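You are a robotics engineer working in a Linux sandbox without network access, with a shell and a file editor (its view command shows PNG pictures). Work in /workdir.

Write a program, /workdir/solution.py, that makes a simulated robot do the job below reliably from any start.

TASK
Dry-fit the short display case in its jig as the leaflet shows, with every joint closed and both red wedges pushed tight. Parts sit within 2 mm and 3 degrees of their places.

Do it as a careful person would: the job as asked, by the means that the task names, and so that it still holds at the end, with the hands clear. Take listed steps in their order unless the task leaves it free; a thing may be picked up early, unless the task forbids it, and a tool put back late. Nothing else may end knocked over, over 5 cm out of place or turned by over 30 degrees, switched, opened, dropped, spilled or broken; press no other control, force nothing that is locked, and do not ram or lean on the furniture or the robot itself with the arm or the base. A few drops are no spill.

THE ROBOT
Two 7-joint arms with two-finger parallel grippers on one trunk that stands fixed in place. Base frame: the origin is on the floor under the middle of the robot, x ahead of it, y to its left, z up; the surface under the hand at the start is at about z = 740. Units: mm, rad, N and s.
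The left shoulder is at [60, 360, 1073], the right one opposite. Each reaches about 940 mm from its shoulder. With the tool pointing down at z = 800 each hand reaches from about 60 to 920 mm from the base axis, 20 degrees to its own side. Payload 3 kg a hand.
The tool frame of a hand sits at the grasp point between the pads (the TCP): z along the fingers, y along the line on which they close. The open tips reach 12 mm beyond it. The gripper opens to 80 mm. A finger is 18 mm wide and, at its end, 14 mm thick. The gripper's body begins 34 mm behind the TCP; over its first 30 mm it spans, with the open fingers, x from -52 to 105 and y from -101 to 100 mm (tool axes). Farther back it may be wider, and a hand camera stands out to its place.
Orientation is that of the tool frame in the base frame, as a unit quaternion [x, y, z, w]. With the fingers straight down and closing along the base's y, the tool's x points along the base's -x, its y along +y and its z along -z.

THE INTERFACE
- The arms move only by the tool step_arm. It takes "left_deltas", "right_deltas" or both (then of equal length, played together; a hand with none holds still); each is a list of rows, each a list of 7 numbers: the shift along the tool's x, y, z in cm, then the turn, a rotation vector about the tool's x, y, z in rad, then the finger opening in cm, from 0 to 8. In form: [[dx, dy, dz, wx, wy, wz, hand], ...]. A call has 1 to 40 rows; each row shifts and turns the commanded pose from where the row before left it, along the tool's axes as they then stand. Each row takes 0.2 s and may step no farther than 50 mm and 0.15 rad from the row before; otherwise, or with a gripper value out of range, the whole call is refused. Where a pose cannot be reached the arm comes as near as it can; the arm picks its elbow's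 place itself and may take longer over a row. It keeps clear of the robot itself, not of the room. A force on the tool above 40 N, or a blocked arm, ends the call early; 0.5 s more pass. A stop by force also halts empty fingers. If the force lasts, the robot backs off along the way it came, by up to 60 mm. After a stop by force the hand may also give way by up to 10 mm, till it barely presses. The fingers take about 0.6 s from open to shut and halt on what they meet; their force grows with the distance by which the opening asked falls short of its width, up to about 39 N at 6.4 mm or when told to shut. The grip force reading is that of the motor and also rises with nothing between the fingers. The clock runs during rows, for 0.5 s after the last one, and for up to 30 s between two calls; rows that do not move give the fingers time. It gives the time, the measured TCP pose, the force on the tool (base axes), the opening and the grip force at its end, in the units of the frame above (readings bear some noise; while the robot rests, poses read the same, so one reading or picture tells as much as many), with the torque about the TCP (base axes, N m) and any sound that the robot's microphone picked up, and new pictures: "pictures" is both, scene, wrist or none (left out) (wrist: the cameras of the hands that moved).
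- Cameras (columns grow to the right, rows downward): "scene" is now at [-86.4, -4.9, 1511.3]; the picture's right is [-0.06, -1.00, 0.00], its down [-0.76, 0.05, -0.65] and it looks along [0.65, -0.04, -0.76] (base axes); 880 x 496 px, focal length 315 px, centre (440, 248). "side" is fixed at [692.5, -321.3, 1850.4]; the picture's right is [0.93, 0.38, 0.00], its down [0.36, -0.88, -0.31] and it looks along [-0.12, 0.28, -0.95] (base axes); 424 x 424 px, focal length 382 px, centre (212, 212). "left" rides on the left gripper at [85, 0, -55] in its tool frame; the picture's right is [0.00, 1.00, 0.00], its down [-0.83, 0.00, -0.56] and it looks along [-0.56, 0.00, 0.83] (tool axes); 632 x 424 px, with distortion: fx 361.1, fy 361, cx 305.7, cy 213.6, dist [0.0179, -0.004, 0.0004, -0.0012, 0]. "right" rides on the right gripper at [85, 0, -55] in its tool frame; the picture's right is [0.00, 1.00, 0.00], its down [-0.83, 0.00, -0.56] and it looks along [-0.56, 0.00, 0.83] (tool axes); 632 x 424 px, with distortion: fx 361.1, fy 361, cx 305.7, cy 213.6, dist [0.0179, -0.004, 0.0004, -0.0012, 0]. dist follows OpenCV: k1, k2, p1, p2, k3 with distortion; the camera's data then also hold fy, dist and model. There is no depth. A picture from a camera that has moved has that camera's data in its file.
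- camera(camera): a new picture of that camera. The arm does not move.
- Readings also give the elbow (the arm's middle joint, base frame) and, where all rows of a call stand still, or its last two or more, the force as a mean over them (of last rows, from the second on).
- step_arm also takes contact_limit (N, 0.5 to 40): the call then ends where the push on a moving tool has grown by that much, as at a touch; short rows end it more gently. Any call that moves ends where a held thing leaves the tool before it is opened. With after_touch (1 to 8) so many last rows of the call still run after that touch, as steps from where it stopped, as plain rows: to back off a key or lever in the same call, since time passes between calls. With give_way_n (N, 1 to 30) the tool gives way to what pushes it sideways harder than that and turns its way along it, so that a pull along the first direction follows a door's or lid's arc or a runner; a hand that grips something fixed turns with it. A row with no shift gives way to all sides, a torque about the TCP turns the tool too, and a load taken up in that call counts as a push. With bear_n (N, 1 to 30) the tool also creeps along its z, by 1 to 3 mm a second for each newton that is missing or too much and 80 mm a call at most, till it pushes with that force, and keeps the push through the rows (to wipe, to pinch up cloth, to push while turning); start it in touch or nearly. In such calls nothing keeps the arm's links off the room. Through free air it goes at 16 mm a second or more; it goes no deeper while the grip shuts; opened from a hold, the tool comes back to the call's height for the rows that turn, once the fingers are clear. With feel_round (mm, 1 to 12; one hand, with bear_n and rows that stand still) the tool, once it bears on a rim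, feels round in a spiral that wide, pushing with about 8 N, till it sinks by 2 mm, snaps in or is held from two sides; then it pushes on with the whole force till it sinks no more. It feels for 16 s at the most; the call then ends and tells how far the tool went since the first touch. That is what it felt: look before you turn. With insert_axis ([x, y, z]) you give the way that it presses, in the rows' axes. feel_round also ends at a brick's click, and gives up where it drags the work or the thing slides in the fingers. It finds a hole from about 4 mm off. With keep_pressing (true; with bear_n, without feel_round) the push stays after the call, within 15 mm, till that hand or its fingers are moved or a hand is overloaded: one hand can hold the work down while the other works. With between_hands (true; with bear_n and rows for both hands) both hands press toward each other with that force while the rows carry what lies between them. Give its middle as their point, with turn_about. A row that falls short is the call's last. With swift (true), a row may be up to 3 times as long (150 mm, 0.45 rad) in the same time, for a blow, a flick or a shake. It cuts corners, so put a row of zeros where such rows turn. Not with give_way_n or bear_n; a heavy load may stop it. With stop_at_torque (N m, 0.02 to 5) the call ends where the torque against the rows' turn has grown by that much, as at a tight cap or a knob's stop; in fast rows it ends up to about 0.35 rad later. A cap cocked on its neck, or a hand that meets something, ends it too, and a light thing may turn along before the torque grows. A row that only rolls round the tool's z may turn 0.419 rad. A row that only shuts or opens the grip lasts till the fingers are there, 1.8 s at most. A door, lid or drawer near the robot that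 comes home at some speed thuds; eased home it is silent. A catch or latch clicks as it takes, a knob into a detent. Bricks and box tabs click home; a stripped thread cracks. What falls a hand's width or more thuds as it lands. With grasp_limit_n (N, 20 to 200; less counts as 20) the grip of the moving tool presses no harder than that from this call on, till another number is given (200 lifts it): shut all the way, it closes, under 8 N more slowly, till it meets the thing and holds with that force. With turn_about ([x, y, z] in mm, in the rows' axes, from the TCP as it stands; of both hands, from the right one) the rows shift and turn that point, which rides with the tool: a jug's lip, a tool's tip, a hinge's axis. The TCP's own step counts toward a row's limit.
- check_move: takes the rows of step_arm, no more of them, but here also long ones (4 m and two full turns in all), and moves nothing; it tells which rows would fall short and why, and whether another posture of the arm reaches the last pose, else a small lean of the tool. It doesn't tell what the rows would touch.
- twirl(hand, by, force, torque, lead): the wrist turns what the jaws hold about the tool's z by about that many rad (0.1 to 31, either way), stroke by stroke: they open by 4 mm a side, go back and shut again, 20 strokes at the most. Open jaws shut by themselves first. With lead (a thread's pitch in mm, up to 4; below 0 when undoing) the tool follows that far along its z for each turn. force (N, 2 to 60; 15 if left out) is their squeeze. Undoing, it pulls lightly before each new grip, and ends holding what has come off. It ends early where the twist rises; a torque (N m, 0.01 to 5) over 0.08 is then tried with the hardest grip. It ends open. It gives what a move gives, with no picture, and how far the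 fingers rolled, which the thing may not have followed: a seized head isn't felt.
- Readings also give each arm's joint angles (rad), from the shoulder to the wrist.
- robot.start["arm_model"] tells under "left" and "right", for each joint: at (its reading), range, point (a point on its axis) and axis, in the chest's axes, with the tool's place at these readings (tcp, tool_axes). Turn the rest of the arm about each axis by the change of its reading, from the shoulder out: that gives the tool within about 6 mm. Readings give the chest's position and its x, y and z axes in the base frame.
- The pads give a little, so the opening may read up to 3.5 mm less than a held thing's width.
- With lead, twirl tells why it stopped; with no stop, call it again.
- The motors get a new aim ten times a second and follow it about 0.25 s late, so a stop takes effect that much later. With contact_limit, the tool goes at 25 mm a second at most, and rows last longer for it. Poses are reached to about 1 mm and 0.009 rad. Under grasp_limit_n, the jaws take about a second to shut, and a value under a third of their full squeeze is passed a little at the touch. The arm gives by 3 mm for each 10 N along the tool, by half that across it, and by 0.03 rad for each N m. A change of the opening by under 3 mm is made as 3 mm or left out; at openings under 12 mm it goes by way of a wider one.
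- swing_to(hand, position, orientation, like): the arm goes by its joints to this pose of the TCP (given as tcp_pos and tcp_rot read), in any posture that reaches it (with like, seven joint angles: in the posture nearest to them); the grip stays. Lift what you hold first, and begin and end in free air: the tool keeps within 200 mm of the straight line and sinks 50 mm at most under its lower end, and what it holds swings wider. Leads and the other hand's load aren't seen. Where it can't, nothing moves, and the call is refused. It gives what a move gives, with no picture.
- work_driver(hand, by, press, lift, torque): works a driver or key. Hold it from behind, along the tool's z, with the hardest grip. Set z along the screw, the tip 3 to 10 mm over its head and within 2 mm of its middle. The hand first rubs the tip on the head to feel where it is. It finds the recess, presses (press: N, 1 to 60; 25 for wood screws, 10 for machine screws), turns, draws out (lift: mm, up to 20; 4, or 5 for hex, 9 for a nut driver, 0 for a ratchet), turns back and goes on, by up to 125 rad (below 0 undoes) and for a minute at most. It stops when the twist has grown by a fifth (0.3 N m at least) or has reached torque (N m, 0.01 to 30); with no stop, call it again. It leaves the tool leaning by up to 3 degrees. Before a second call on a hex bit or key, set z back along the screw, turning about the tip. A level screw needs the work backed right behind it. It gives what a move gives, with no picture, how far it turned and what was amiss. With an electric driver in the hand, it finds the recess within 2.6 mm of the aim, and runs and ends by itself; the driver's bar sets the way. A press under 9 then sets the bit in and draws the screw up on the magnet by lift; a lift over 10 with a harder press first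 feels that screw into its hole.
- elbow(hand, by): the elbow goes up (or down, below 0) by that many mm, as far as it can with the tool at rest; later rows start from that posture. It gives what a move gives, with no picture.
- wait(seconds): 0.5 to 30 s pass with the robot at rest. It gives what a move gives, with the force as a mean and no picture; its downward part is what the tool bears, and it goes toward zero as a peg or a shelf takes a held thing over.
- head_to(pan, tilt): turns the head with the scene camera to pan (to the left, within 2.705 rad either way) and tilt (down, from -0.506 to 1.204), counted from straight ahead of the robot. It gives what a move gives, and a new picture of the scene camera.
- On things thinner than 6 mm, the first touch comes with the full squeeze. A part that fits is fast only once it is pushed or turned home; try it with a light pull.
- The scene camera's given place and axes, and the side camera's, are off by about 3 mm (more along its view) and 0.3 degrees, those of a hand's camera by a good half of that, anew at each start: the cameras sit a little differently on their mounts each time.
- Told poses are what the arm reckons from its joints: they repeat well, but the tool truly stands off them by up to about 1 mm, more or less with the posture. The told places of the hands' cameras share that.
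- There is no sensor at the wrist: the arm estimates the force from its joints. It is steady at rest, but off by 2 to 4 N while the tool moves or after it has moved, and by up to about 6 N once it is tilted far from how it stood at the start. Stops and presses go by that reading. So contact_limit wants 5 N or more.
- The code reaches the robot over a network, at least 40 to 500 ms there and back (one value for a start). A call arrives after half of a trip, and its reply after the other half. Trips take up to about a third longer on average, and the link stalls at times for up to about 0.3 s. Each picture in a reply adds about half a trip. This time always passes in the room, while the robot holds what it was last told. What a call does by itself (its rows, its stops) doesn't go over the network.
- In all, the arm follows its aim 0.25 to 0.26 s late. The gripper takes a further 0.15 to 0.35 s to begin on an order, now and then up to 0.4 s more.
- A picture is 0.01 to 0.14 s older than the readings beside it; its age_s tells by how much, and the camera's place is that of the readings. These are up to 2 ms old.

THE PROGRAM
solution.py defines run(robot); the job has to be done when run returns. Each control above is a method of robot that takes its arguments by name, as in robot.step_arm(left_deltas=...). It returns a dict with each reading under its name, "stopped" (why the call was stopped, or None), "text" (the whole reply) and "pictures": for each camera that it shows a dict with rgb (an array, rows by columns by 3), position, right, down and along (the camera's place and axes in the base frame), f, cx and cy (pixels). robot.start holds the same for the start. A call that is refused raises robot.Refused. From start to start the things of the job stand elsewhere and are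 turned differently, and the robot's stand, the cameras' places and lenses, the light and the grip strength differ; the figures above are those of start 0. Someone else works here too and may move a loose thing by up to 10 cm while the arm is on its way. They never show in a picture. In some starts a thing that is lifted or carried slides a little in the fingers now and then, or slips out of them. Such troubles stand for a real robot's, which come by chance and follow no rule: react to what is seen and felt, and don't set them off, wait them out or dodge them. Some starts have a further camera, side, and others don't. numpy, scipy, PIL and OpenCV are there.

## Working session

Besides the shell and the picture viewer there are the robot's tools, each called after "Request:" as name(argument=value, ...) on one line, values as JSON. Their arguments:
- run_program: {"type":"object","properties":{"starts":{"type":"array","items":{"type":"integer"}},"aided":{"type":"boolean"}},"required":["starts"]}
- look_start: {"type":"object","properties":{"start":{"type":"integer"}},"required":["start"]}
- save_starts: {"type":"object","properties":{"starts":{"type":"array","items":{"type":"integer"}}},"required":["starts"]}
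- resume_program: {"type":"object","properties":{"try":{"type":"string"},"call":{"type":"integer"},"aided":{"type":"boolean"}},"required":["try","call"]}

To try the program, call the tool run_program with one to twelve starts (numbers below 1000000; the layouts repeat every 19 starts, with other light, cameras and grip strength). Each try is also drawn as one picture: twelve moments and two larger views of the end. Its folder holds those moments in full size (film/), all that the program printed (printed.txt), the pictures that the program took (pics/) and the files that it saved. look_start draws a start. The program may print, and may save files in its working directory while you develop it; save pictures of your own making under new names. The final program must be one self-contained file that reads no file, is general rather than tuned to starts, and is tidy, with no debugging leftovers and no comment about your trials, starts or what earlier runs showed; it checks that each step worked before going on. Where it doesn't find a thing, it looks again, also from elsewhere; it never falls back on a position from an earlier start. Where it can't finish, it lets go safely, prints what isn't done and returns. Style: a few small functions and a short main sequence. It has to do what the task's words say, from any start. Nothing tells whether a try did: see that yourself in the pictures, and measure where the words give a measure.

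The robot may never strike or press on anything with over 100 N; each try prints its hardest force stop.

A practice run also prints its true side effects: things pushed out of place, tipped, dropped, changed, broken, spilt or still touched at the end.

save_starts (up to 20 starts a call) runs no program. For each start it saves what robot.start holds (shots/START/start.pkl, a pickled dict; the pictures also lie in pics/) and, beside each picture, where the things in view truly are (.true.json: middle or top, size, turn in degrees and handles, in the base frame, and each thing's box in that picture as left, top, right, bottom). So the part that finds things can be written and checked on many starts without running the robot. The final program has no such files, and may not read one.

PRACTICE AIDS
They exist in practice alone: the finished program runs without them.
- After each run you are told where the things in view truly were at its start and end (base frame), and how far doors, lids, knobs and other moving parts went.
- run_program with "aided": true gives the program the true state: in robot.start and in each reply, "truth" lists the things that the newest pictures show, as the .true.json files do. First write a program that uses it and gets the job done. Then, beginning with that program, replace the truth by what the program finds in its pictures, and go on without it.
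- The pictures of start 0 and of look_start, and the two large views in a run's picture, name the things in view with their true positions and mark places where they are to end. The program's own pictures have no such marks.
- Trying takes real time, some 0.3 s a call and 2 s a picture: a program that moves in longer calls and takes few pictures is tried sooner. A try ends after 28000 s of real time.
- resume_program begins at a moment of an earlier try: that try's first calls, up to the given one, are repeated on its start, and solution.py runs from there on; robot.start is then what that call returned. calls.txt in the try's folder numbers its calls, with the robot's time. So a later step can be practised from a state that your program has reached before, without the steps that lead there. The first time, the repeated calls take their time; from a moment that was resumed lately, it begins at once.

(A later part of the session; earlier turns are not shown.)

Request:
run_program(starts=[32,33,34,35,36,37,38,39,40,41,42,43])

```text
start 32: the program ran to its end; ended at 3075 s after 1235 calls; force stops 0; side effects: none; picture: runs/024_start32/film.png
truly, at the start (base frame, mm): grooved cherry side middle [729.0, -58.0, 766.0], turned -93.0 degrees; grooved cherry side middle [777.0, 35.0, 766.0], turned 90.0 degrees; cherry end piece middle [525.0, 300.0, 766.0], turned 85.0 degrees; red wedge middle [832.0, -253.0, 752.0], turned 110.0 degrees; cherry end piece middle [804.0, -363.0, 766.0], turned -85.0 degrees; red wedge middle [701.0, -489.0, 752.0], turned 0.0 degrees; walnut back board middle [591.0, 562.0, 759.0], turned -96.0 degrees; walnut back board middle [583.0, 485.0, 759.0], turned -96.0 degrees; walnut back board middle [576.0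, 407.0, 759.0], turned -96.0 degrees; walnut back board middle [765.0, 545.0, 759.0], turned -96.0 degrees; walnut back board middle [758.0, 468.0, 759.0], turned -96.0 degrees; walnut back board middle [750.0, 390.0, 759.0], turned -96.0 degrees; short maple divider middle [526.0, -273.0, 769.0], turned -76.0 degrees; short maple divider middle [534.0, -302.0, 769.0], turned -76.0 degrees; short maple divider middle [541.0, -332.0, 769.0], turned -76.0 degrees; short maple divider middle [548.0, -361.0, 769.0], turned -76.0 degrees
truly, at the end (base frame, mm): grooved cherry side middle [662.0, 61.0, 778.0], turned -90.0 degrees; grooved cherry side middle [518.0, 60.0, 778.0], turned 90.0 degrees; cherry end piece middle [590.0, 213.0, 778.0], turned 90.0 degrees; red wedge middle [489.0, -26.0, 764.0], turned -90.0 degrees; cherry end piece middle [590.0, -92.0, 778.0], turned -90.0 degrees; red wedge middle [489.0, 174.0, 764.0], turned -90.0 degrees; walnut back board middle [590.0, -11.0, 761.0], turned -90.0 degrees; walnut back board middle [590.0, 85.0, 761.0], turned -90.0 degrees; walnut back board middle [590.0, 180.0, 761.0], turned -90.0 degrees; walnut back board middle [590.0, -59.0, 761.0], turned -90.0 degrees; walnut back board middle [590.0, 37.0, 761.0], turned -90.0 degrees; walnut back board middle [590.0, 132.0, 761.0], turned -90.0 degrees; short maple divider middle [591.0, 169.0, 784.0], turned -90.0 degrees; short maple divider middle [741.0, 5.0, 760.0], turned -15.0 degrees; short maple divider middle [591.0, 133.0, 784.0], turned -90.0 degrees; short maple divider middle [591.0, 97.0, 784.0], turned -90.0 degrees
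10: a wedge is not tight.
12: a divider does not go into its housings.
13: a divider does not go into its housings.
14: a divider does not go into its housings.
17: a divider does not go into its housings.
17: a divider does not go into its housings.
17: a divider does not go into its housings.
17: a divider does not go into its housings.
17: a divider does not go into its housings.
17: a divider does not go into its housings.
17: a divider does not go into its housings.
17: a divider does not go into its housings.
Not done: the dividers

start 33: the program ran to its end; ended at 1765 s after 810 calls; force stops 0; side effects: none; picture: runs/024_start33/film.png
truly, at the start (base frame, mm): grooved cherry side middle [726.0, 78.0, 766.0], turned -90.0 degrees; grooved cherry side middle [773.0, 47.0, 766.0], turned -93.0 degrees; cherry end piece middle [731.0, 287.0, 766.0], turned 86.0 degrees; red wedge middle [723.0, -193.0, 752.0], turned 22.0 degrees; cherry end piece middle [690.0, -457.0, 766.0], turned 14.0 degrees; red wedge middle [839.0, -234.0, 752.0], turned -98.0 degrees; walnut back board middle [585.0, 547.0, 759.0], turned -95.0 degrees; walnut back board middle [578.0, 469.0, 759.0], turned -95.0 degrees; walnut back board middle [571.0, 391.0, 759.0], turned -95.0 degrees; walnut back board middle [759.0, 531.0, 759.0], turned -95.0 degrees; walnut back board middle [752.0, 453.0, 759.0], turned -95.0 degrees; walnut back board middle [745.0, 376.0, 759.0], turned -95.0 degrees; short maple divider middle [518.0, -280.0, 769.0], turned -75.0 degrees; short maple divider middle [526.0, -309.0, 769.0], turned -75.0 degrees; short maple divider middle [534.0, -338.0, 769.0], turned -75.0 degrees; short maple divider middle [541.0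, -367.0, 769.0], turned -75.0 degrees
truly, at the end (base frame, mm): grooved cherry side middle [662.0, 61.0, 778.0], turned -90.0 degrees; grooved cherry side middle [518.0, 60.0, 778.0], turned 90.0 degrees; cherry end piece middle [590.0, 213.0, 778.0], turned 90.0 degrees; red wedge middle [489.0, 175.0, 764.0], turned -90.0 degrees; cherry end piece middle [590.0, -92.0, 778.0], turned -90.0 degrees; red wedge middle [489.0, -25.0, 764.0], turned -90.0 degrees; walnut back board middle [590.0, -10.0, 761.0], turned -90.0 degrees; walnut back board middle [590.0, 85.0, 761.0], turned -90.0 degrees; walnut back board middle [590.0, 181.0, 761.0], turned -90.0 degrees; walnut back board middle [590.0, -58.0, 761.0], turned -90.0 degrees; walnut back board middle [590.0, 38.0, 761.0], turned -90.0 degrees; walnut back board middle [590.0, 133.0, 761.0], turned -90.0 degrees; short maple divider middle [548.0, 296.0, 743.0], turned 88.0 degrees; short maple divider middle [526.0, -309.0, 769.0], turned -75.0 degrees; short maple divider middle [534.0, -338.0, 769.0], turned -75.0 degrees; short maple divider middle [541.0, -367.0, 769.0], turned -75.0 degrees
12: a divider does not go into its housings.
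12: a divider does not go into its housings.
12: a divider does not go into its housings.
12: a divider does not go into its housings.
12: a divider does not go into its housings.
12: a divider does not go into its housings.
12: a divider does not go into its housings.
12: a part slipped out of the left hand.
Not done: the dividers

start 34: the program ran to its end; ended at 2618 s after 1004 calls; force stops 0; side effects: none; picture: runs/024_start34/film.png
truly, at the start (base frame, mm): grooved cherry side middle [429.0, -33.0, 766.0], turned -92.0 degrees; grooved cherry side middle [784.0, -13.0, 766.0], turned 93.0 degrees; cherry end piece middle [617.0, 334.0, 766.0], turned 94.0 degrees; red wedge middle [740.0, -237.0, 752.0], turned 136.0 degrees; cherry end piece middle [556.0, -137.0, 766.0], turned -85.0 degrees; red wedge middle [713.0, -366.0, 752.0], turned -87.0 degrees; walnut back board middle [572.0, 616.0, 759.0], turned -105.0 degrees; walnut back board middle [553.0, 541.0, 759.0], turned -105.0 degrees; walnut back board middle [533.0, 465.0, 759.0], turned -105.0 degrees; walnut back board middle [742.0, 572.0, 759.0], turned -105.0 degrees; walnut back board middle [722.0, 497.0, 759.0], turned -105.0 degrees; walnut back board middle [702.0, 421.0, 759.0], turned -105.0 degrees; short maple divider middle [546.0, -184.0, 769.0], turned -87.0 degrees; short maple divider middle [547.0, -214.0, 769.0], turned -87.0 degrees; short maple divider middle [549.0, -244.0, 769.0], turned -87.0 degrees; short maple divider middle [550.0, -274.0, 769.0], turned -87.0 degrees
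truly, at the end (base frame, mm): grooved cherry side middle [662.0, 111.0, 778.0], turned -90.0 degrees; grooved cherry side middle [784.0, -13.0, 766.0], turned 93.0 degrees; cherry end piece middle [590.0, 263.0, 778.0], turned 90.0 degrees; red wedge middle [740.0, -237.0, 752.0], turned 136.0 degrees; cherry end piece middle [602.0, -119.0, 766.0], turned 90.0 degrees; red wedge middle [713.0, -366.0, 752.0], turned -87.0 degrees; walnut back board middle [572.0, 616.0, 759.0], turned -105.0 degrees; walnut back board middle [553.0, 541.0, 759.0], turned -105.0 degrees; walnut back board middle [533.0, 465.0, 759.0], turned -105.0 degrees; walnut back board middle [742.0, 572.0, 759.0], turned -105.0 degrees; walnut back board middle [722.0, 497.0, 759.0], turned -105.0 degrees; walnut back board middle [584.0, 231.0, 761.0], turned -90.0 degrees; short maple divider middle [546.0, -184.0, 769.0], turned -87.0 degrees; short maple divider middle [547.0, -214.0, 769.0], turned -87.0 degrees; short maple divider middle [549.0, -244.0, 769.0], turned -87.0 degrees; short maple divider middle [550.0, -274.0, 769.0], turned -87.0 degrees
0: a part slipped out of the left hand.
0: a part slipped out of the left hand.
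0: the side did not come down where it should.
1: a side is not where it was put.
2: a board does not go into the groove.
2: a board does not go into the groove.
2: a board does not go into the groove.
2: a board does not go into the groove.
2: a board does not go into the groove.
2: a board does not go into the groove.
2: a board does not go into the groove.
2: a board does not go into the groove.
Not done: the boards, the right end, the near side, the wedges, the dividers

start 35: the program ran to its end; ended at 1984 s after 801 calls; force stops 0; side effects: none; picture: runs/024_start35/film.png
truly, at the start (base frame, mm): grooved cherry side middle [685.0, 178.0, 766.0], turned -85.0 degrees; grooved cherry side middle [758.0, 151.0, 766.0], turned 89.0 degrees; cherry end piece middle [480.0, 384.0, 766.0], turned 89.0 degrees; red wedge middle [676.0, -222.0, 752.0], turned 162.0 degrees; cherry end piece middle [491.0, -59.0, 766.0], turned -89.0 degrees; red wedge middle [665.0, -105.0, 752.0], turned 175.0 degrees; walnut back board middle [528.0, 609.0, 759.0], turned -90.0 degrees; walnut back board middle [528.0, 531.0, 759.0], turned -90.0 degrees; walnut back board middle [529.0, 453.0, 759.0], turned -90.0 degrees; walnut back board middle [703.0, 610.0, 759.0], turned -90.0 degrees; walnut back board middle [703.0, 532.0, 759.0], turned -90.0 degrees; walnut back board middle [704.0, 454.0, 759.0], turned -90.0 degrees; short maple divider middle [498.0, -164.0, 769.0], turned -105.0 degrees; short maple divider middle [491.0, -193.0, 769.0], turned -105.0 degrees; short maple divider middle [483.0, -222.0, 769.0], turned -105.0 degrees; short maple divider middle [475.0, -251.0, 769.0], turned -105.0 degrees
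truly, at the end (base frame, mm): grooved cherry side middle [612.0, 160.0, 778.0], turned -90.0 degrees; grooved cherry side middle [669.0, 159.0, 766.0], turned 88.0 degrees; cherry end piece middle [540.0, 312.0, 778.0], turned 90.0 degrees; red wedge middle [676.0, -222.0, 752.0], turned 162.0 degrees; cherry end piece middle [540.0, 9.0, 778.0], turned -91.0 degrees; red wedge middle [665.0, -105.0, 752.0], turned 175.0 degrees; walnut back board middle [540.0, 90.0, 761.0], turned -90.0 degrees; walnut back board middle [541.0, 185.0, 761.0], turned -90.0 degrees; walnut back board middle [541.0, 280.0, 761.0], turned -90.0 degrees; walnut back board middle [540.0, 41.0, 761.0], turned -91.0 degrees; walnut back board middle [541.0, 137.0, 761.0], turned -90.0 degrees; walnut back board middle [541.0, 232.0, 761.0], turned -90.0 degrees; short maple divider middle [498.0, -164.0, 769.0], turned -105.0 degrees; short maple divider middle [491.0, -193.0, 769.0], turned -105.0 degrees; short maple divider middle [483.0, -222.0, 769.0], turned -105.0 degrees; short maple divider middle [475.0, -251.0, 769.0], turned -105.0 degrees
9: the side does not go into its joint.
9: the side does not go into its joint.
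9: the side does not go into its joint.
9: the side does not go into its joint.
9: the side does not go into its joint.
9: the side does not go into its joint.
9: the side does not go into its joint.
9: the side does not go into its joint.
Not done: the near side, the wedges, the dividers

start 36: the program ran to its end; ended at 1976 s after 864 calls; force stops 0; side effects: none; picture: runs/024_start36/film.png
truly, at the start (base frame, mm): grooved cherry side middle [779.0, -10.0, 766.0], turned -95.0 degrees; grooved cherry side middle [829.0, -4.0, 766.0], turned 89.0 degrees; cherry end piece middle [741.0, 238.0, 766.0], turned -98.0 degrees; red wedge middle [828.0, -276.0, 752.0], turned -106.0 degrees; cherry end piece middle [617.0, -228.0, 766.0], turned -89.0 degrees; red wedge middle [748.0, -303.0, 752.0], turned -77.0 degrees; walnut back board middle [555.0, 474.0, 759.0], turned -79.0 degrees; walnut back board middle [571.0, 398.0, 759.0], turned -79.0 degrees; walnut back board middle [586.0, 321.0, 759.0], turned -79.0 degrees; walnut back board middle [727.0, 509.0, 759.0], turned -79.0 degrees; walnut back board middle [742.0, 432.0, 759.0], turned -79.0 degrees; walnut back board middle [758.0, 356.0, 759.0], turned -79.0 degrees; short maple divider middle [587.0, -274.0, 769.0], turned -92.0 degrees; short maple divider middle [587.0, -304.0, 769.0], turned -92.0 degrees; short maple divider middle [586.0, -334.0, 769.0], turned -92.0 degrees; short maple divider middle [585.0, -364.0, 769.0], turned -92.0 degrees
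truly, at the end (base frame, mm): grooved cherry side middle [712.0, 11.0, 778.0], turned -90.0 degrees; grooved cherry side middle [568.0, 10.0, 778.0], turned 90.0 degrees; cherry end piece middle [640.0, -142.0, 778.0], turned -90.0 degrees; red wedge middle [539.0, -75.0, 764.0], turned -90.0 degrees; cherry end piece middle [640.0, 163.0, 778.0], turned 90.0 degrees; red wedge middle [539.0, 125.0, 764.0], turned -90.0 degrees; walnut back board middle [640.0, -60.0, 761.0], turned -90.0 degrees; walnut back board middle [640.0, 35.0, 761.0], turned -90.0 degrees; walnut back board middle [640.0, 130.0, 761.0], turned -90.0 degrees; walnut back board middle [640.0, -108.0, 761.0], turned -90.0 degrees; walnut back board middle [640.0, -13.0, 761.0], turned -90.0 degrees; walnut back board middle [640.0, 83.0, 761.0], turned -90.0 degrees; short maple divider middle [641.0, 215.0, 760.0], turned -90.0 degrees; short maple divider middle [587.0, -305.0, 769.0], turned -92.0 degrees; short maple divider middle [586.0, -335.0, 769.0], turned -92.0 degrees; short maple divider middle [585.0, -364.0, 769.0], turned -92.0 degrees
12: a divider does not go into its housings.
12: a divider does not go into its housings.
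12: a divider does not go into its housings.
12: a divider does not go into its housings.
12: a divider does not go into its housings.
12: a divider does not go into its housings.
12: a divider does not go into its housings.
12: a divider does not go into its housings.
Not done: the dividers

start 37: the program ran to its end; ended at 2303 s after 965 calls; force stops 0; side effects: none; picture: runs/024_start37/film.png
truly, at the start (base frame, mm): grooved cherry side middle [674.0, 161.0, 766.0], turned -98.0 degrees; grooved cherry side middle [734.0, 69.0, 766.0], turned 91.0 degrees; cherry end piece middle [534.0, 337.0, 766.0], turned 94.0 degrees; red wedge middle [770.0, -212.0, 752.0], turned 2.0 degrees; cherry end piece middle [563.0, -112.0, 766.0], turned -95.0 degrees; red wedge middle [545.0, -462.0, 752.0], turned 84.0 degrees; walnut back board middle [479.0, 609.0, 759.0], turned -92.0 degrees; walnut back board middle [476.0, 531.0, 759.0], turned -92.0 degrees; walnut back board middle [473.0, 453.0, 759.0], turned -92.0 degrees; walnut back board middle [653.0, 603.0, 759.0], turned -92.0 degrees; walnut back board middle [651.0, 525.0, 759.0], turned -92.0 degrees; walnut back board middle [648.0, 447.0, 759.0], turned -92.0 degrees; short maple divider middle [603.0, -186.0, 769.0], turned -79.0 degrees; short maple divider middle [608.0, -215.0, 769.0], turned -79.0 degrees; short maple divider middle [614.0, -245.0, 769.0], turned -79.0 degrees; short maple divider middle [619.0, -274.0, 769.0], turned -79.0 degrees
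truly, at the end (base frame, mm): grooved cherry side middle [612.0, 111.0, 778.0], turned -90.0 degrees; grooved cherry side middle [468.0, 110.0, 778.0], turned 90.0 degrees; cherry end piece middle [540.0, 263.0, 778.0], turned 90.0 degrees; red wedge middle [439.0, 224.0, 764.0], turned -90.0 degrees; cherry end piece middle [540.0, -42.0, 778.0], turned -90.0 degrees; red wedge middle [439.0, 24.0, 764.0], turned -90.0 degrees; walnut back board middle [540.0, 40.0, 761.0], turned -90.0 degrees; walnut back board middle [540.0, 135.0, 761.0], turned -90.0 degrees; walnut back board middle [540.0, 230.0, 761.0], turned -90.0 degrees; walnut back board middle [540.0, -8.0, 761.0], turned -90.0 degrees; walnut back board middle [540.0, 87.0, 761.0], turned -90.0 degrees; walnut back board middle [540.0, 183.0, 761.0], turned -90.0 degrees; short maple divider middle [540.0, 219.0, 784.0], turned -90.0 degrees; short maple divider middle [540.0, 183.0, 784.0], turned -90.0 degrees; short maple divider middle [689.0, 93.0, 760.0], turned -15.0 degrees; short maple divider middle [540.0, 146.0, 784.0], turned -90.0 degrees
14: a divider does not go into its housings.
15: a divider does not go into its housings.
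15: a divider does not go into its housings.
15: a divider does not go into its housings.
15: a divider does not go into its housings.
15: a divider does not go into its housings.
15: a divider does not go into its housings.
15: a divider does not go into its housings.
15: a divider does not go into its housings.
Not done: the dividers

start 38: the program ran to its end; ended at 1571 s after 638 calls; force stops 0; side effects: none; picture: runs/024_start38/film.png
truly, at the start (base frame, mm): grooved cherry side middle [683.0, 10.0, 766.0], turned -90.0 degrees; grooved cherry side middle [730.0, 99.0, 766.0], turned 91.0 degrees; cherry end piece middle [494.0, 235.0, 766.0], turned 88.0 degrees; red wedge middle [684.0, -254.0, 752.0], turned 79.0 degrees; cherry end piece middle [521.0, -242.0, 766.0], turned -95.0 degrees; red wedge middle [743.0, -370.0, 752.0], turned 157.0 degrees; walnut back board middle [552.0, 496.0, 759.0], turned -98.0 degrees; walnut back board middle [541.0, 419.0, 759.0], turned -98.0 degrees; walnut back board middle [530.0, 342.0, 759.0], turned -98.0 degrees; walnut back board middle [725.0, 472.0, 759.0], turned -98.0 degrees; walnut back board middle [714.0, 395.0, 759.0], turned -98.0 degrees; walnut back board middle [703.0, 317.0, 759.0], turned -98.0 degrees; short maple divider middle [520.0, -304.0, 769.0], turned -99.0 degrees; short maple divider middle [516.0, -334.0, 769.0], turned -99.0 degrees; short maple divider middle [511.0, -364.0, 769.0], turned -99.0 degrees; short maple divider middle [507.0, -393.0, 769.0], turned -99.0 degrees
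truly, at the end (base frame, mm): grooved cherry side middle [612.0, 10.0, 778.0], turned -90.0 degrees; grooved cherry side middle [730.0, 99.0, 766.0], turned 91.0 degrees; cherry end piece middle [540.0, 162.0, 778.0], turned 90.0 degrees; red wedge middle [684.0, -254.0, 752.0], turned 79.0 degrees; cherry end piece middle [521.0, -242.0, 766.0], turned -95.0 degrees; red wedge middle [743.0, -370.0, 752.0], turned 157.0 degrees; walnut back board middle [530.0, 264.0, 743.0], turned 98.0 degrees; walnut back board middle [541.0, 35.0, 761.0], turned -90.0 degrees; walnut back board middle [541.0, 130.0, 761.0], turned -90.0 degrees; walnut back board middle [541.0, -61.0, 761.0], turned -90.0 degrees; walnut back board middle [541.0, -13.0, 761.0], turned -90.0 degrees; walnut back board middle [541.0, 83.0, 761.0], turned -90.0 degrees; short maple divider middle [520.0, -304.0, 769.0], turned -99.0 degrees; short maple divider middle [516.0, -334.0, 769.0], turned -99.0 degrees; short maple divider middle [511.0, -364.0, 769.0], turned -99.0 degrees; short maple divider middle [507.0, -393.0, 769.0], turned -99.0 degrees
6: a part slipped out of the left hand.
6: a part slipped out of the left hand.
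7: the board cannot be gripped.
7: the board cannot be gripped.
7: the board cannot be gripped.
7: the board cannot be gripped.
7: the board cannot be gripped.
7: the board cannot be gripped.
7: the board cannot be gripped.
7: the board cannot be gripped.
Not done: the boards, the right end, the near side, the wedges, the dividers

start 39: the program ran to its end; ended at 3186 s after 1234 calls; force stops 0; side effects: none; picture: runs/024_start39/film.png
truly, at the start (base frame, mm): grooved cherry side middle [695.0, 129.0, 766.0], turned -81.0 degrees; grooved cherry side middle [735.0, -269.0, 766.0], turned -84.0 degrees; cherry end piece middle [515.0, 284.0, 766.0], turned 95.0 degrees; red wedge middle [389.0, -248.0, 752.0], turned 90.0 degrees; cherry end piece middle [466.0, -155.0, 766.0], turned -89.0 degrees; red wedge middle [619.0, -307.0, 752.0], turned 99.0 degrees; walnut back board middle [513.0, 540.0, 759.0], turned -97.0 degrees; walnut back board middle [504.0, 462.0, 759.0], turned -97.0 degrees; walnut back board middle [495.0, 385.0, 759.0], turned -97.0 degrees; walnut back board middle [687.0, 520.0, 759.0], turned -97.0 degrees; walnut back board middle [678.0, 442.0, 759.0], turned -97.0 degrees; walnut back board middle [669.0, 365.0, 759.0], turned -97.0 degrees; short maple divider middle [508.0, -213.0, 769.0], turned -91.0 degrees; short maple divider middle [507.0, -243.0, 769.0], turned -91.0 degrees; short maple divider middle [507.0, -273.0, 769.0], turned -91.0 degrees; short maple divider middle [507.0, -303.0, 769.0], turned -91.0 degrees
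truly, at the end (base frame, mm): grooved cherry side middle [612.0, 60.0, 778.0], turned -90.0 degrees; grooved cherry side middle [468.0, 60.0, 778.0], turned 90.0 degrees; cherry end piece middle [540.0, 212.0, 778.0], turned 90.0 degrees; red wedge middle [439.0, 174.0, 764.0], turned -90.0 degrees; cherry end piece middle [540.0, -92.0, 778.0], turned -90.0 degrees; red wedge middle [439.0, -25.0, 764.0], turned -90.0 degrees; walnut back board middle [541.0, -10.0, 761.0], turned -90.0 degrees; walnut back board middle [541.0, 85.0, 761.0], turned -90.0 degrees; walnut back board middle [541.0, 180.0, 761.0], turned -90.0 degrees; walnut back board middle [541.0, -58.0, 761.0], turned -90.0 degrees; walnut back board middle [541.0, 37.0, 761.0], turned -90.0 degrees; walnut back board middle [541.0, 133.0, 761.0], turned -90.0 degrees; short maple divider middle [541.0, 169.0, 784.0], turned -90.0 degrees; short maple divider middle [540.0, 279.0, 760.0], turned 90.0 degrees; short maple divider middle [504.0, -273.0, 769.0], turned -90.0 degrees; short maple divider middle [504.0, -303.0, 769.0], turned -90.0 degrees
5: a part slipped out of the left hand.
6: a part slipped out of the left hand.
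12: a divider does not go into its housings.
12: a divider does not go into its housings.
12: a divider does not go into its housings.
12: a divider does not go into its housings.
13: a divider does not go into its housings.
13: a divider does not go into its housings.
13: a divider does not go into its housings.
13: a divider was not found.
13: a divider was not found.
13: a divider was not found.
13: a divider was not found.
13: a divider was not found.
Not done: the dividers

start 40: the program ran to its end; ended at 1899 s after 773 calls; force stops 0; side effects: none; picture: runs/024_start40/film.png
truly, at the start (base frame, mm): grooved cherry side middle [792.0, 79.0, 766.0], turned -89.0 degrees; grooved cherry side middle [841.0, 48.0, 766.0], turned 92.0 degrees; cherry end piece middle [703.0, 310.0, 766.0], turned 74.0 degrees; red wedge middle [911.0, -172.0, 752.0], turned -53.0 degrees; cherry end piece middle [645.0, -189.0, 766.0], turned -87.0 degrees; red wedge middle [719.0, -398.0, 752.0], turned 123.0 degrees; walnut back board middle [585.0, 552.0, 759.0], turned -92.0 degrees; walnut back board middle [582.0, 474.0, 759.0], turned -92.0 degrees; walnut back board middle [579.0, 396.0, 759.0], turned -92.0 degrees; walnut back board middle [760.0, 546.0, 759.0], turned -92.0 degrees; walnut back board middle [757.0, 468.0, 759.0], turned -92.0 degrees; walnut back board middle [754.0, 390.0, 759.0], turned -92.0 degrees; short maple divider middle [537.0, -233.0, 769.0], turned -91.0 degrees; short maple divider middle [536.0, -263.0, 769.0], turned -91.0 degrees; short maple divider middle [536.0, -293.0, 769.0], turned -91.0 degrees; short maple divider middle [535.0, -323.0, 769.0], turned -91.0 degrees
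truly, at the end (base frame, mm): grooved cherry side middle [712.0, 60.0, 778.0], turned -90.0 degrees; grooved cherry side middle [568.0, 60.0, 778.0], turned 90.0 degrees; cherry end piece middle [640.0, 212.0, 778.0], turned 90.0 degrees; red wedge middle [911.0, -172.0, 752.0], turned -53.0 degrees; cherry end piece middle [640.0, -92.0, 778.0], turned -90.0 degrees; red wedge middle [539.0, 175.0, 764.0], turned -90.0 degrees; walnut back board middle [640.0, -10.0, 761.0], turned -90.0 degrees; walnut back board middle [640.0, 85.0, 761.0], turned -90.0 degrees; walnut back board middle [640.0, 180.0, 761.0], turned -90.0 degrees; walnut back board middle [640.0, -58.0, 761.0], turned -90.0 degrees; walnut back board middle [640.0, 37.0, 761.0], turned -90.0 degrees; walnut back board middle [640.0, 132.0, 761.0], turned -90.0 degrees; short maple divider middle [537.0, -233.0, 769.0], turned -91.0 degrees; short maple divider middle [536.0, -263.0, 769.0], turned -91.0 degrees; short maple divider middle [536.0, -293.0, 769.0], turned -91.0 degrees; short maple divider middle [535.0, -323.0, 769.0], turned -91.0 degrees
9: the side does not go into its joint.
9: the side does not go into its joint.
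11: the wedge cannot be gripped.
11: the wedge cannot be gripped.
11: the wedge cannot be gripped.
11: the wedge cannot be gripped.
11: the wedge cannot be gripped.
11: the wedge cannot be gripped.
11: the wedge cannot be gripped.
11: the wedge cannot be gripped.
Not done: the wedges, the dividers

start 41: the program ran to its end; ended at 3678 s after 1474 calls; force stops 0; side effects: none; picture: runs/024_start41/film.png
truly, at the start (base frame, mm): grooved cherry side middle [676.0, 80.0, 766.0], turned 98.0 degrees; grooved cherry side middle [759.0, 163.0, 766.0], turned 96.0 degrees; cherry end piece middle [601.0, 347.0, 766.0], turned -114.0 degrees; red wedge middle [765.0, -160.0, 752.0], turned -29.0 degrees; cherry end piece middle [509.0, -118.0, 766.0], turned -85.0 degrees; red wedge middle [678.0, -279.0, 752.0], turned 32.0 degrees; walnut back board middle [493.0, 597.0, 759.0], turned -82.0 degrees; walnut back board middle [503.0, 519.0, 759.0], turned -82.0 degrees; walnut back board middle [514.0, 442.0, 759.0], turned -82.0 degrees; walnut back board middle [667.0, 620.0, 759.0], turned -82.0 degrees; walnut back board middle [677.0, 543.0, 759.0], turned -82.0 degrees; walnut back board middle [687.0, 465.0, 759.0], turned -82.0 degrees; short maple divider middle [521.0, -177.0, 769.0], turned -80.0 degrees; short maple divider middle [526.0, -206.0, 769.0], turned -80.0 degrees; short maple divider middle [531.0, -236.0, 769.0], turned -80.0 degrees; short maple divider middle [536.0, -265.0, 769.0], turned -80.0 degrees
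truly, at the end (base frame, mm): grooved cherry side middle [468.0, 110.0, 778.0], turned 90.0 degrees; grooved cherry side middle [612.0, 110.0, 778.0], turned -90.0 degrees; cherry end piece middle [540.0, -42.0, 778.0], turned -90.0 degrees; red wedge middle [439.0, 224.0, 764.0], turned -90.0 degrees; cherry end piece middle [540.0, 262.0, 778.0], turned 90.0 degrees; red wedge middle [439.0, 26.0, 765.0], turned -90.0 degrees; walnut back board middle [540.0, 40.0, 761.0], turned -90.0 degrees; walnut back board middle [540.0, 135.0, 761.0], turned -90.0 degrees; walnut back board middle [541.0, 230.0, 761.0], turned -90.0 degrees; walnut back board middle [540.0, -8.0, 761.0], turned -90.0 degrees; walnut back board middle [540.0, 87.0, 761.0], turned -90.0 degrees; walnut back board middle [541.0, 183.0, 761.0], turned -90.0 degrees; short maple divider middle [541.0, 218.0, 784.0], turned 90.0 degrees; short maple divider middle [540.0, 182.0, 784.0], turned 90.0 degrees; short maple divider middle [538.0, 317.0, 749.0], turned 90.0 degrees; short maple divider middle [535.0, -265.0, 769.0], turned -80.0 degrees
1: a part slipped out of the left hand.
12: a divider does not go into its housings.
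12: a divider does not go into its housings.
12: a part slipped out of the left hand.
12: a divider does not go into its housings.
12: a divider does not go into its housings.
12: a divider does not go into its housings.
13: a divider does not go into its housings.
13: a divider does not go into its housings.
14: a divider does not go into its housings.
14: a divider does not go into its housings.
14: a divider does not go into its housings.
14: a part slipped out of the left hand.
14: the divider cannot be gripped.
14: the divider cannot be gripped.
14: the divider cannot be gripped.
14: the divider cannot be gripped.
Not done: the dividers

start 42: the program ran to its end; ended at 4867 s after 2129 calls; force stops 0; side effects: none; picture: runs/024_start42/film.png
truly, at the start (base frame, mm): grooved cherry side middle [683.0, 18.0, 766.0], turned -88.0 degrees; grooved cherry side middle [738.0, 110.0, 766.0], turned 84.0 degrees; cherry end piece middle [458.0, 245.0, 766.0], turned 97.0 degrees; red wedge middle [787.0, -302.0, 752.0], turned -100.0 degrees; cherry end piece middle [545.0, -228.0, 766.0], turned -90.0 degrees; red wedge middle [684.0, -226.0, 752.0], turned 66.0 degrees; walnut back board middle [535.0, 499.0, 759.0], turned -94.0 degrees; walnut back board middle [530.0, 421.0, 759.0], turned -94.0 degrees; walnut back board middle [524.0, 343.0, 759.0], turned -94.0 degrees; walnut back board middle [710.0, 487.0, 759.0], turned -94.0 degrees; walnut back board middle [704.0, 409.0, 759.0], turned -94.0 degrees; walnut back board middle [699.0, 331.0, 759.0], turned -94.0 degrees; short maple divider middle [550.0, -294.0, 769.0], turned -106.0 degrees; short maple divider middle [542.0, -323.0, 769.0], turned -106.0 degrees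; short maple divider middle [534.0, -352.0, 769.0], turned -106.0 degrees; short maple divider middle [526.0, -381.0, 769.0], turned -106.0 degrees
truly, at the end (base frame, mm): grooved cherry side middle [612.0, 11.0, 778.0], turned -90.0 degrees; grooved cherry side middle [468.0, 10.0, 778.0], turned 90.0 degrees; cherry end piece middle [540.0, 163.0, 778.0], turned 90.0 degrees; red wedge middle [439.0, 124.0, 764.0], turned -90.0 degrees; cherry end piece middle [540.0, -142.0, 778.0], turned -90.0 degrees; red wedge middle [439.0, -75.0, 765.0], turned -90.0 degrees; walnut back board middle [540.0, -61.0, 761.0], turned -90.0 degrees; walnut back board middle [540.0, 34.0, 761.0], turned -90.0 degrees; walnut back board middle [541.0, 130.0, 761.0], turned -90.0 degrees; walnut back board middle [540.0, -109.0, 761.0], turned -90.0 degrees; walnut back board middle [540.0, -13.0, 761.0], turned -90.0 degrees; walnut back board middle [540.0, 82.0, 761.0], turned -90.0 degrees; short maple divider middle [541.0, 119.0, 784.0], turned -90.0 degrees; short maple divider middle [541.0, 83.0, 784.0], turned -90.0 degrees; short maple divider middle [541.0, 47.0, 784.0], turned 90.0 degrees; short maple divider middle [541.0, 11.0, 784.0], turned -90.0 degrees
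9: the side does not go into its joint.
9: the side does not go into its joint.
12: a divider does not go into its housings.
12: a divider does not go into its housings.
12: a divider does not go into its housings.
12: a divider does not go into its housings.
12: a divider does not go into its housings.
12: a divider does not go into its housings.
12: a divider does not go into its housings.
14: a divider does not go into its housings.
15: a divider does not go into its housings.
16: a divider does not go into its housings.
16: a divider does not go into its housings.
16: a divider does not go into its housings.
16: a divider does not go into its housings.
16: a divider does not go into its housings.
17: a divider does not go into its housings.
17: a divider does not go into its housings.
17: a divider does not go into its housings.
17: a divider does not go into its housings.
17: a divider does not go into its housings.
17: a divider does not go into its housings.
17: a divider does not go into its housings.
17: a divider does not go into its housings.
Not done: the dividers

start 43: the program ran to its end; ended at 2253 s after 853 calls; force stops 0; side effects: none; picture: runs/024_start43/film.png
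truly, at the start (base frame, mm): grooved cherry side middle [722.0, 77.0, 766.0], turned -89.0 degrees; grooved cherry side middle [791.0, 166.0, 766.0], turned 103.0 degrees; cherry end piece middle [632.0, 290.0, 766.0], turned 94.0 degrees; red wedge middle [807.0, -120.0, 752.0], turned 72.0 degrees; cherry end piece middle [798.0, -352.0, 766.0], turned -86.0 degrees; red wedge middle [729.0, -251.0, 752.0], turned 116.0 degrees; walnut back board middle [511.0, 539.0, 759.0], turned -91.0 degrees; walnut back board middle [510.0, 461.0, 759.0], turned -91.0 degrees; walnut back board middle [509.0, 383.0, 759.0], turned -91.0 degrees; walnut back board middle [686.0, 536.0, 759.0], turned -91.0 degrees; walnut back board middle [685.0, 458.0, 759.0], turned -91.0 degrees; walnut back board middle [684.0, 380.0, 759.0], turned -91.0 degrees; short maple divider middle [565.0, -224.0, 769.0], turned -107.0 degrees; short maple divider middle [557.0, -253.0, 769.0], turned -107.0 degrees; short maple divider middle [548.0, -281.0, 769.0], turned -107.0 degrees; short maple divider middle [540.0, -310.0, 769.0], turned -107.0 degrees
truly, at the end (base frame, mm): grooved cherry side middle [662.0, 60.0, 778.0], turned -90.0 degrees; grooved cherry side middle [721.0, 62.0, 766.0], turned 92.0 degrees; cherry end piece middle [589.0, 212.0, 778.0], turned 90.0 degrees; red wedge middle [807.0, -120.0, 752.0], turned 72.0 degrees; cherry end piece middle [590.0, -93.0, 778.0], turned -90.0 degrees; red wedge middle [729.0, -251.0, 752.0], turned 116.0 degrees; walnut back board middle [591.0, -12.0, 761.0], turned -89.0 degrees; walnut back board middle [591.0, 84.0, 761.0], turned -89.0 degrees; walnut back board middle [591.0, 179.0, 761.0], turned -89.0 degrees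; walnut back board middle [591.0, -59.0, 761.0], turned -89.0 degrees; walnut back board middle [591.0, 36.0, 761.0], turned -89.0 degrees; walnut back board middle [591.0, 131.0, 761.0], turned -89.0 degrees; short maple divider middle [565.0, -224.0, 769.0], turned -107.0 degrees; short maple divider middle [557.0, -253.0, 769.0], turned -107.0 degrees; short maple divider middle [548.0, -281.0, 769.0], turned -107.0 degrees; short maple divider middle [540.0, -310.0, 769.0], turned -107.0 degrees
9: the side does not go into its joint.
9: the side does not go into its joint.
9: the side does not go into its joint.
9: the side does not go into its joint.
9: the side does not go into its joint.
9: the side does not go into its joint.
9: the side does not go into its joint.
9: the side does not go into its joint.
Not done: the near side, the wedges, the dividers
```

```bash
cd /workdir; grep -n "def fit_divider" -A32 tmp/src_020/g_steps.py; grep -n "== 12" -A60 runs/024_start33/log.txt | cut -c1-200 | head -90
```

```text
184:c332 == 12 the dividers t = 724.4
185-c334 sight divider right 5 (f0 x0 z34 p0 t0 o14 yaw 15) (518.39,-279.51,749.19 yaw 14.83 tilt -0.01,0.01) 1.0 moved [0.44 0.28 0.08 0.01 -0.00 0.02]
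186-c338   gripped 5.1 [-1.   0.   0.8] [0.07 0.14 0.09 -0.25 0.19 -0.10]
187-c341 anchor [0.47 -0.07 0.28 -0.01 0.02 0.02]
188-c341   gauge 1.0 [-0.58 -0.11 -0.08 0.10 0.02 -0.03] (-0.74,-0.17,33.83 yaw -0.03 tilt -0.17,0.10)
189-c343   lead True [0.93 0.65 4.69] 0.12 -0.00 -0.24] [-2.8 -1.6 10.3]
190-c344   lead True [0.81 0.1  0.36] 0.00 -0.01 0.11] [-0.4 -0.9  0.8]
191-c346   lead True [0.03 0.08 4.9 ] 0.01 -0.00 -0.24] [-2.6 -2.1  7. ]
192-c347   lead True [ 1.01 -0.13  0.16] 0.11 -0.01 0.11] [-1.  -0.3  0.3]
193-c349   lead True [0.84 0.65 4.79] 0.12 -0.02 -0.13] [-0.6  0.5  8.2]
194-c350   lead True [ 1.   -0.6   0.36] -0.00 0.00 0.00] [-0.5  0.   0.2]
195-c350 TROUBLE a divider does not go into its housings [('divider', '(591.19,165.37,814.38 yaw -0.09 tilt 0.04,-11.26)', 5.1)]
196-c350 put aside divider (516.19,265.37,740.00 yaw -0.09 tilt 0.00,0.00)
197-c352   gauge 0.97 [0.11 0.02 0.29 0.05 -0.03 -0.02] (-0.65,-0.18,34.12 yaw -0.05 tilt -0.20,0.14)
198-c353   lead True [ 0.62 -0.41  0.25] -0.02 -0.06 -0.23] [-0.3  0.1  0.1]
199-c354   lead True [ 0.72 -0.01  4.75] -0.02 -0.06 -0.23] [-2.2 -2.2  8.2]
200-c382   seek divider [528.18 263.5 ]
201-c395   fallen divider (517.69,264.97,739.92 yaw -0.38 tilt 0.08,-0.23) 0.96
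202:c399 == 12 the dividers t = 872.3
203-c401 sight divider left 1 (f0 x0 z34 p0 t0 o14 yaw -0) (517.71,264.54,740.11 yaw -0.34 tilt 0.09,-0.23) 1.0 moved [0.02 -0.43 0.19 -0.00 -0.01 0.04]
204-c405   gripped 5.1 [ 0.5 -1.3 -0.2] [0.46 -0.38 -0.39 -0.23 -0.02 0.12]
205-c408 anchor [0.51 0.35 0.08 -0.00 0.02 0.03]
206-c408   gauge 1.0 [0.03 -0.29 -0.13 -0.13 0.01 0.02] (-0.40,-0.21,34.26 yaw 0.02 tilt 0.04,-0.13)
207-c410   lead True [0.19 0.24 2.52] -0.00 -0.04 -0.21] [-4.1  0.   5.5]
208-c411   lead True [-0.47 -0.13 -0.73] 0.11 0.11 0.01] [-0.6 -1.6 -2.4]
209-c413   lead True [0.06 0.14 2.22] -0.00 0.02 0.38] [-2.3 -1.2  4. ]
210-c414   lead True [-0.2  -0.13 -0.43] 0.11 -0.00 0.00] [-0.1 -2.1 -2.6]
211-c416   lead True [ 0.25 -0.46  2.92] -0.00 0.02 0.38] [-3.6  0.3  5.5]
212-c417   lead True [-0.3   0.67 -0.33] 0.11 -0.00 0.00] [-1.3 -0.9 -2.8]
213-c417 TROUBLE a divider does not go into its housings [('divider', '(589.30,165.53,813.69 yaw 0.43 tilt -0.10,-11.27)', 5.1)]
214-c417 put aside divider (589.30,265.53,740.00 yaw 0.43 tilt 0.00,0.00)
215-c419   gauge 1.0 [-0.03 0.03 0.00 0.08 -0.01 -0.06] (-0.44,-0.22,34.26 yaw -0.04 tilt 0.03,-0.05)
216-c420   lead True [-0.14  0.24 -0.14] -0.06 0.16 -0.06] [-0.2 -0.9  0. ]
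217-c421   lead True [ 0.53 -0.13  2.47] -0.18 0.05 -0.06] [-3.  -0.6  7.3]
218-c448   seek divider [594.07 262.21]
219-c462   fallen divider (590.22,265.25,740.05 yaw -179.56 tilt -0.05,0.12) 0.95
220-c463   unwind left [ 2.02  0.73 -2.56  2.61  0.41  1.2  -0.82]
221-c464   unwound [-0.11 -0.64 -0.32  2.63 -0.21  1.14 -0.28] [ 379.   519.  1079.8] None
222:c468 == 12 the dividers t = 1029.4
223-c470 sight divider left 1 (f0 x0 z34 p0 t-0 o14 yaw 0) (590.01,264.88,740.22 yaw -179.59 tilt -0.06,0.13) 0.94 moved [0.21 0.36 0.17 0.01 0.00 -0.03]
224-c474   gripped 5.1 [ 0.7 -1.1  0.2] [0.28 -0.06 -0.08 -0.13 -0.06 0.07]
225-c477 anchor [0.62 0.27 0.25 0.00 0.01 0.03]
226-c477   gauge 1.0 [-0.36 -0.29 -0.16 -0.14 0.02 0.02] (-0.59,-0.20,33.92 yaw 0.02 tilt 0.08,-0.14)
227-c479   lead True [0.15 0.39 2.37] 0.12 -0.12 -0.11] [-1.8  0.4  2.8]
228-c480   lead True [-0.36  0.07 -0.37] 0.11 0.10 0.13] [-0.5  0.4 -3.4]
229-c482   lead True [ 0.26 -0.37  2.33] -0.34 -0.13 0.00] [-2.5  0.4  3.9]
230-c483   lead True [-0.26  0.1  -0.4 ] 0.00 0.11 0.01] [-1.5 -0.1 -2.1]
231-c485   lead True [ 0.45 -0.37  2.53] -0.34 -0.13 0.00] [0.6 0.  3.4]
232-c486   lead True [-0.16 -0.2  -0.  ] 0.00 0.11 0.01] [-0.2 -0.6 -1.3]
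233-c486 TROUBLE a divider does not go into its housings [('divider', '(589.64,164.75,814.02 yaw 0.06 tilt 0.01,-11.71)', 5.1)]
234-c486 put aside divider (589.64,289.75,740.00 yaw 0.06 tilt 0.00,0.00)
235-c488   gauge 1.0 [-0.14 0.04 0.08 0.10 -0.00 -0.07] (-0.73,-0.22,34.00 yaw -0.05 tilt 0.08,-0.04)
236-c489   lead True [ 0.02  0.11 -0.45] -0.42 0.09 -0.27] [-0.2 -0.4  0. ]
237-c490   lead True [0.98 0.18 2.65] -0.30 -0.02 -0.27] [-0.9 -0.6  5.8]
238-c517   seek divider [590.94 289.32]
239-c530   fallen divider (590.87,289.58,740.15 yaw -0.20 tilt 0.05,-0.03) 0.95
240:c534 == 12 the dividers t = 1166.1
241-c536 sight divider left 1 (f0 x0 z34 p0 t0 o14 yaw -0) (590.93,289.31,740.32 yaw -0.18 tilt 0.05,-0.03) 1.0 moved [0.06 -0.27 0.18 0.00 -0.00 0.02]
242-c540   gripped 5.1 [-0.5 -1.5  0. ] [-0.00 -0.13 0.32 -0.03 -0.06 0.05]
243-c543 anchor [0.46 0.37 0.17 0.01 0.01 0.03]
244-c543   gauge 1.0 [-0.13 -0.25 -0.10 -0.00 0.01 -0.05] (-0.08,-0.25,33.58 yaw -0.05 tilt 0.07,-0.00)
245-c545   lead True [0.81 0.28 2.47] 0.09 -0.14 0.07] [-2.7 -0.6  4.1]
246-c546   lead True [-0.5  -0.03  0.03] 0.11 -0.00 -0.00] [-1.9 -1.5 -1.2]
247-c548   lead True [ 0.2  -0.12  2.37] 0.09 -0.13 -0.04] [-3.1 -0.5  3.8]
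248-c549   lead True [0.01 0.27 0.03] 0.11 -0.01 0.11] [-0.9 -0.1 -2. ]
249-c551   lead True [ 0.64 -0.19  2.68] -0.03 -0.02 0.08] [-1.7  1.   5.1]
250-c552   lead True [-0.06  0.47  0.44] 0.11 0.11 0.01] [-1.3  0.5 -2.4]
251-c552 TROUBLE a divider does not go into its housings [('divider', '(589.92,165.60,814.46 yaw 0.14 tilt -0.11,-11.30)', 5.1)]
252-c552 put aside divider (589.92,265.60,740.00 yaw 0.14 tilt 0.00,0.00)
253-c554   gauge 1.0 [-0.04 -0.05 0.02 0.02 -0.01 -0.00] (-0.13,-0.31,33.60 yaw -0.05 tilt 0.06,0.01)
254-c555   lead True [ 0.01 -0.06 -0.08] -0.37 -0.15 -0.12] [-0.2 -2.3 -1. ]
255-c556   lead True [ 0.41 -0.16  2.62] -0.37 -0.15 -0.12] [-3.6 -1.1  6.7]
256-c583   seek divider [445.79 134.52]
257-c596   fallen divider (590.20,265.15,740.35 yaw -0.13 tilt 0.19,0.49) 0.92
258:c600 == 12 the dividers t = 1301.8
259-c602 sight divider left 1 (f0 x0 z34 p0 t0 o14 yaw 0) (590.36,265.24,740.44 yaw 0.21 tilt 0.18,0.50) 0.87 moved [0.16 0.09 0.09 0.02 0.01 0.34]
260-c606   gripped 5.1 [-0.3  0.3  0.4] [0.05 0.06 0.14 0.05 -0.05 -0.14]
261-c609 anchor [0.51 0.48 0.17 0.00 0.01 0.03]
262-c609   gauge 1.0 [-0.14 -0.22 -0.15 -0.06 0.03 -0.01] (-0.14,-0.19,33.71 yaw -0.01 tilt 0.08,-0.06)
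263-c611   lead True [ 0.15 -0.3   2.56] -0.08 -0.35 -0.11] [-2.6  0.1  6.8]
264-c612   lead True [-0.56  0.07 -0.18] 0.11 0.11 0.01] [ 0.6 -1.3 -1.6]
265-c614   lead True [ 0.15 -0.2   2.46] -0.08 -0.00 -0.08] [-2.5 -0.3  7.1]
266-c615   lead True [ 0.    0.1  -0.17] -0.00 0.34 0.03] [ 0.  -1.1 -0.5]
267-c617   lead True [0.44 0.13 2.47] -0.19 0.01 -0.19] [-1.6 -1.3  6.7]
268-c618   lead True [-0.16  0.07  0.03] 0.11 0.10 0.13] [ 0.2 -0.6 -1.2]
269-c618 TROUBLE a divider does not go into its housings [('divider', '(589.63,165.52,814.05 yaw -0.02 tilt -0.10,-11.46)', 5.1)]
270-c618 put aside divider (589.63,265.52,740.00 yaw -0.02 tilt 0.00,0.00)
271-c620   gauge 1.0 [-0.06 -0.03 0.06 0.06 -0.02 -0.04] (-0.21,-0.26,33.76 yaw -0.04 tilt 0.06,0.01)
272-c621   lead True [-0.2   0.2  -0.44] -0.01 0.08 -0.08] [-0.3 -1.4 -0.5]
273-c622   lead True [0.17 0.1  2.66] -0.01 -0.04 -0.08] [-3.3 -0.3  6.2]
```

```bash
cd /workdir; grep -n "divider" runs/020_start0/log.txt | head -5; awk '/sight divider/{f=1} f' runs/020_start0/log.txt | head -50 | cut -c1-200
```

```text
211:c344 found [('divider', 0.78, '(502.35,-422.86,748.58 yaw -8.68 tilt 0.02,0.01)')] 19
276:c405 == 26 divider
277:c407 sight divider right 4 (x0 z34 p0 t0 w0 yaw -9) (520.36,-304.22,749.04 yaw -8.79 tilt 0.03,-0.03) 1.0 moved [-0.14 -0.04 0.14 -0.02 -0.01 -0.03]
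288:c421 == 27 divider
289:c423 sight divider right 4 (x0 z34 p0 t0 w0 yaw -9) (515.81,-333.86,749.13 yaw -8.73 tilt 0.03,-0.03) 1.0 moved [-0.16 -0.01 0.19 -0.00 -0.01 -0.03]
c407 sight divider right 4 (x0 z34 p0 t0 w0 yaw -9) (520.36,-304.22,749.04 yaw -8.79 tilt 0.03,-0.03) 1.0 moved [-0.14 -0.04 0.14 -0.02 -0.01 -0.03]
c410   gripped 5.0 [-0.2  0.9  0.4] [0.32 0.46 -0.36 0.22 0.24 0.04]
c413 anchor [0.27 -0.15 0.05 -0.00 -0.01 -0.03]
c413   gauge 1.0 [0.05 0.24 0.01 0.14 0.00 0.13] (-0.41,0.16,34.38 yaw 0.13 tilt -0.24,0.14)
c415   lead True [0.03 0.35 1.64] 0.31 -0.02 -0.16] [-1.8  0.3  4.5]
c416   lead True [-0.37 -1.39  0.27] 0.08 -0.02 -0.16] [-2.1 -3.9  2.6]
c417   lead True [ 0.34 -0.12  0.41] -0.13 -0.02 -0.18] [-1.1 -1.2  1.4]
c418   lead True [-0.33 -0.55  0.61] -0.25 0.10 -0.18] [-0.3 -2.5  2.1]
c419   lead True [0.44 0.01 2.51] -0.13 -0.02 -0.18] [ 0.3 -2.   4.4]
c421 took 37 s real, t = 1037.5
c421 == state 27 saved
c421 == 27 divider
c423 sight divider right 4 (x0 z34 p0 t0 w0 yaw -9) (515.81,-333.86,749.13 yaw -8.73 tilt 0.03,-0.03) 1.0 moved [-0.16 -0.01 0.19 -0.00 -0.01 -0.03]
c426   gripped 5.3 [-1.9  0.7  1. ] [-0.26 0.28 0.53 -0.16 -0.07 -0.13]
c429 anchor [0.54 0.09 0.07 -0.01 0.00 -0.03]
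c429   gauge 1.0 [-0.03 0.54 -0.07 0.14 0.00 0.03] (0.28,0.46,33.40 yaw 0.03 tilt 0.08,0.14)
c431   lead True [0.65 0.55 2.24] 0.08 -0.04 -0.09] [-2.4 -0.3  6.3]
c432   lead True [ 0.22 -1.18 -1.13] -0.15 0.18 0.05] [-1.3 -1.3  2. ]
c433   lead True [ 0.22  0.34 -0.84] -0.13 -0.15 0.04] [-1.  -0.1  1.5]
c434   lead True [-0.08  0.07 -0.84] -0.13 -0.15 0.04] [-1.7  1.9  0.1]
c435   lead True [0.35 0.24 2.56] -0.01 -0.04 0.04] [-3.9 -2.   7.1]
c437 took 38 s real, t = 1070.0
c437 == state 28 saved
c437 == 28 divider
c439 sight divider right 4 (x0 z34 p0 t0 w0 yaw -9) (511.23,-363.67,748.91 yaw -8.79 tilt 0.02,-0.06) 1.0 moved [-0.12 -0.21 0.20 -0.00 -0.01 -0.12]
c442   gripped 5.0 [0.1 0.3 0.5] [-0.43 -0.30 -0.59 -0.05 0.13 0.27]
c445 anchor [0.25 0.02 0.11 -0.01 0.01 -0.04]
c445   gauge 0.99 [-0.16 0.53 -0.14 0.23 0.02 -0.04] (0.21,0.39,34.45 yaw -0.04 tilt -0.11,0.23)
c447   lead True [0.35 0.34 1.6 ] -0.12 -0.00 0.13] [-0.4 -0.7  3.9]
c448   lead True [ 0.08 -1.32 -0.38] -0.24 0.11 0.15] [-0.4 -2.8 -0.5]
c449   lead True [ 0.04  0.37 -0.02] -0.10 0.02 0.12] [-0.5 -0.8  0.3]
c450   lead True [ 0.04  0.2  -0.22] -0.10 0.02 0.12] [-0.5  0.9  0.9]
c451   lead True [0.04 0.1  2.48] -0.10 0.02 0.12] [-1.2 -0.3  5.6]
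c453 took 38 s real, t = 1103.2
c453 == state 29 saved
c453 == 29 divider
c455 sight divider right 4 (x0 z34 p0 t0 w0 yaw -9) (506.88,-393.21,748.87 yaw -8.74 tilt 0.01,-0.03) 1.0 moved [0.04 0.06 0.17 0.00 -0.01 -0.05]
c458   gripped 5.0 [-0.1  0.4  0.2] [0.01 0.19 0.17 0.10 0.23 0.09]
c461 anchor [0.33 0.23 -0.05 -0.02 0.01 -0.04]
c461   gauge 1.0 [-0.03 0.51 -0.10 0.17 0.01 -0.01] (-0.17,0.41,33.73 yaw -0.01 tilt -0.21,0.17)
c463   lead True [0.12 0.58 1.75] 0.06 -0.08 -0.13] [-0.3 -0.7  3.8]
c464   lead True [-0.35 -0.88  0.26] -0.06 0.02 0.00] [-0.1 -2.9  1.4]
c465   lead True [-0.11  0.33  0.56] 0.19 0.14 0.09] [-0.3 -0.3 -0.3]
c466   lead True [-0.62  0.37  0.26] 0.19 0.14 0.09] [-0.7  1.1 -0.2]
c467   lead True [0.25 0.38 2.56] 0.19 0.03 0.09] [-1.5 -0.1  5.3]
c469 took 38 s real, t = 1136.2
c469 == state 30 saved
c469 == 30 divider
c471 sight divider right 4 (x0 z34 p0 t0 w0 yaw -9) (502.13,-423.01,748.75 yaw -8.76 tilt 0.03,0.01) 0.99 moved [-0.20 -0.18 0.16 -0.01 -0.01 -0.08]
c474   gripped 5.3 [ 0.  -0.6 -0.4] [-0.60 0.61 0.55 0.16 0.47 -0.04]
```

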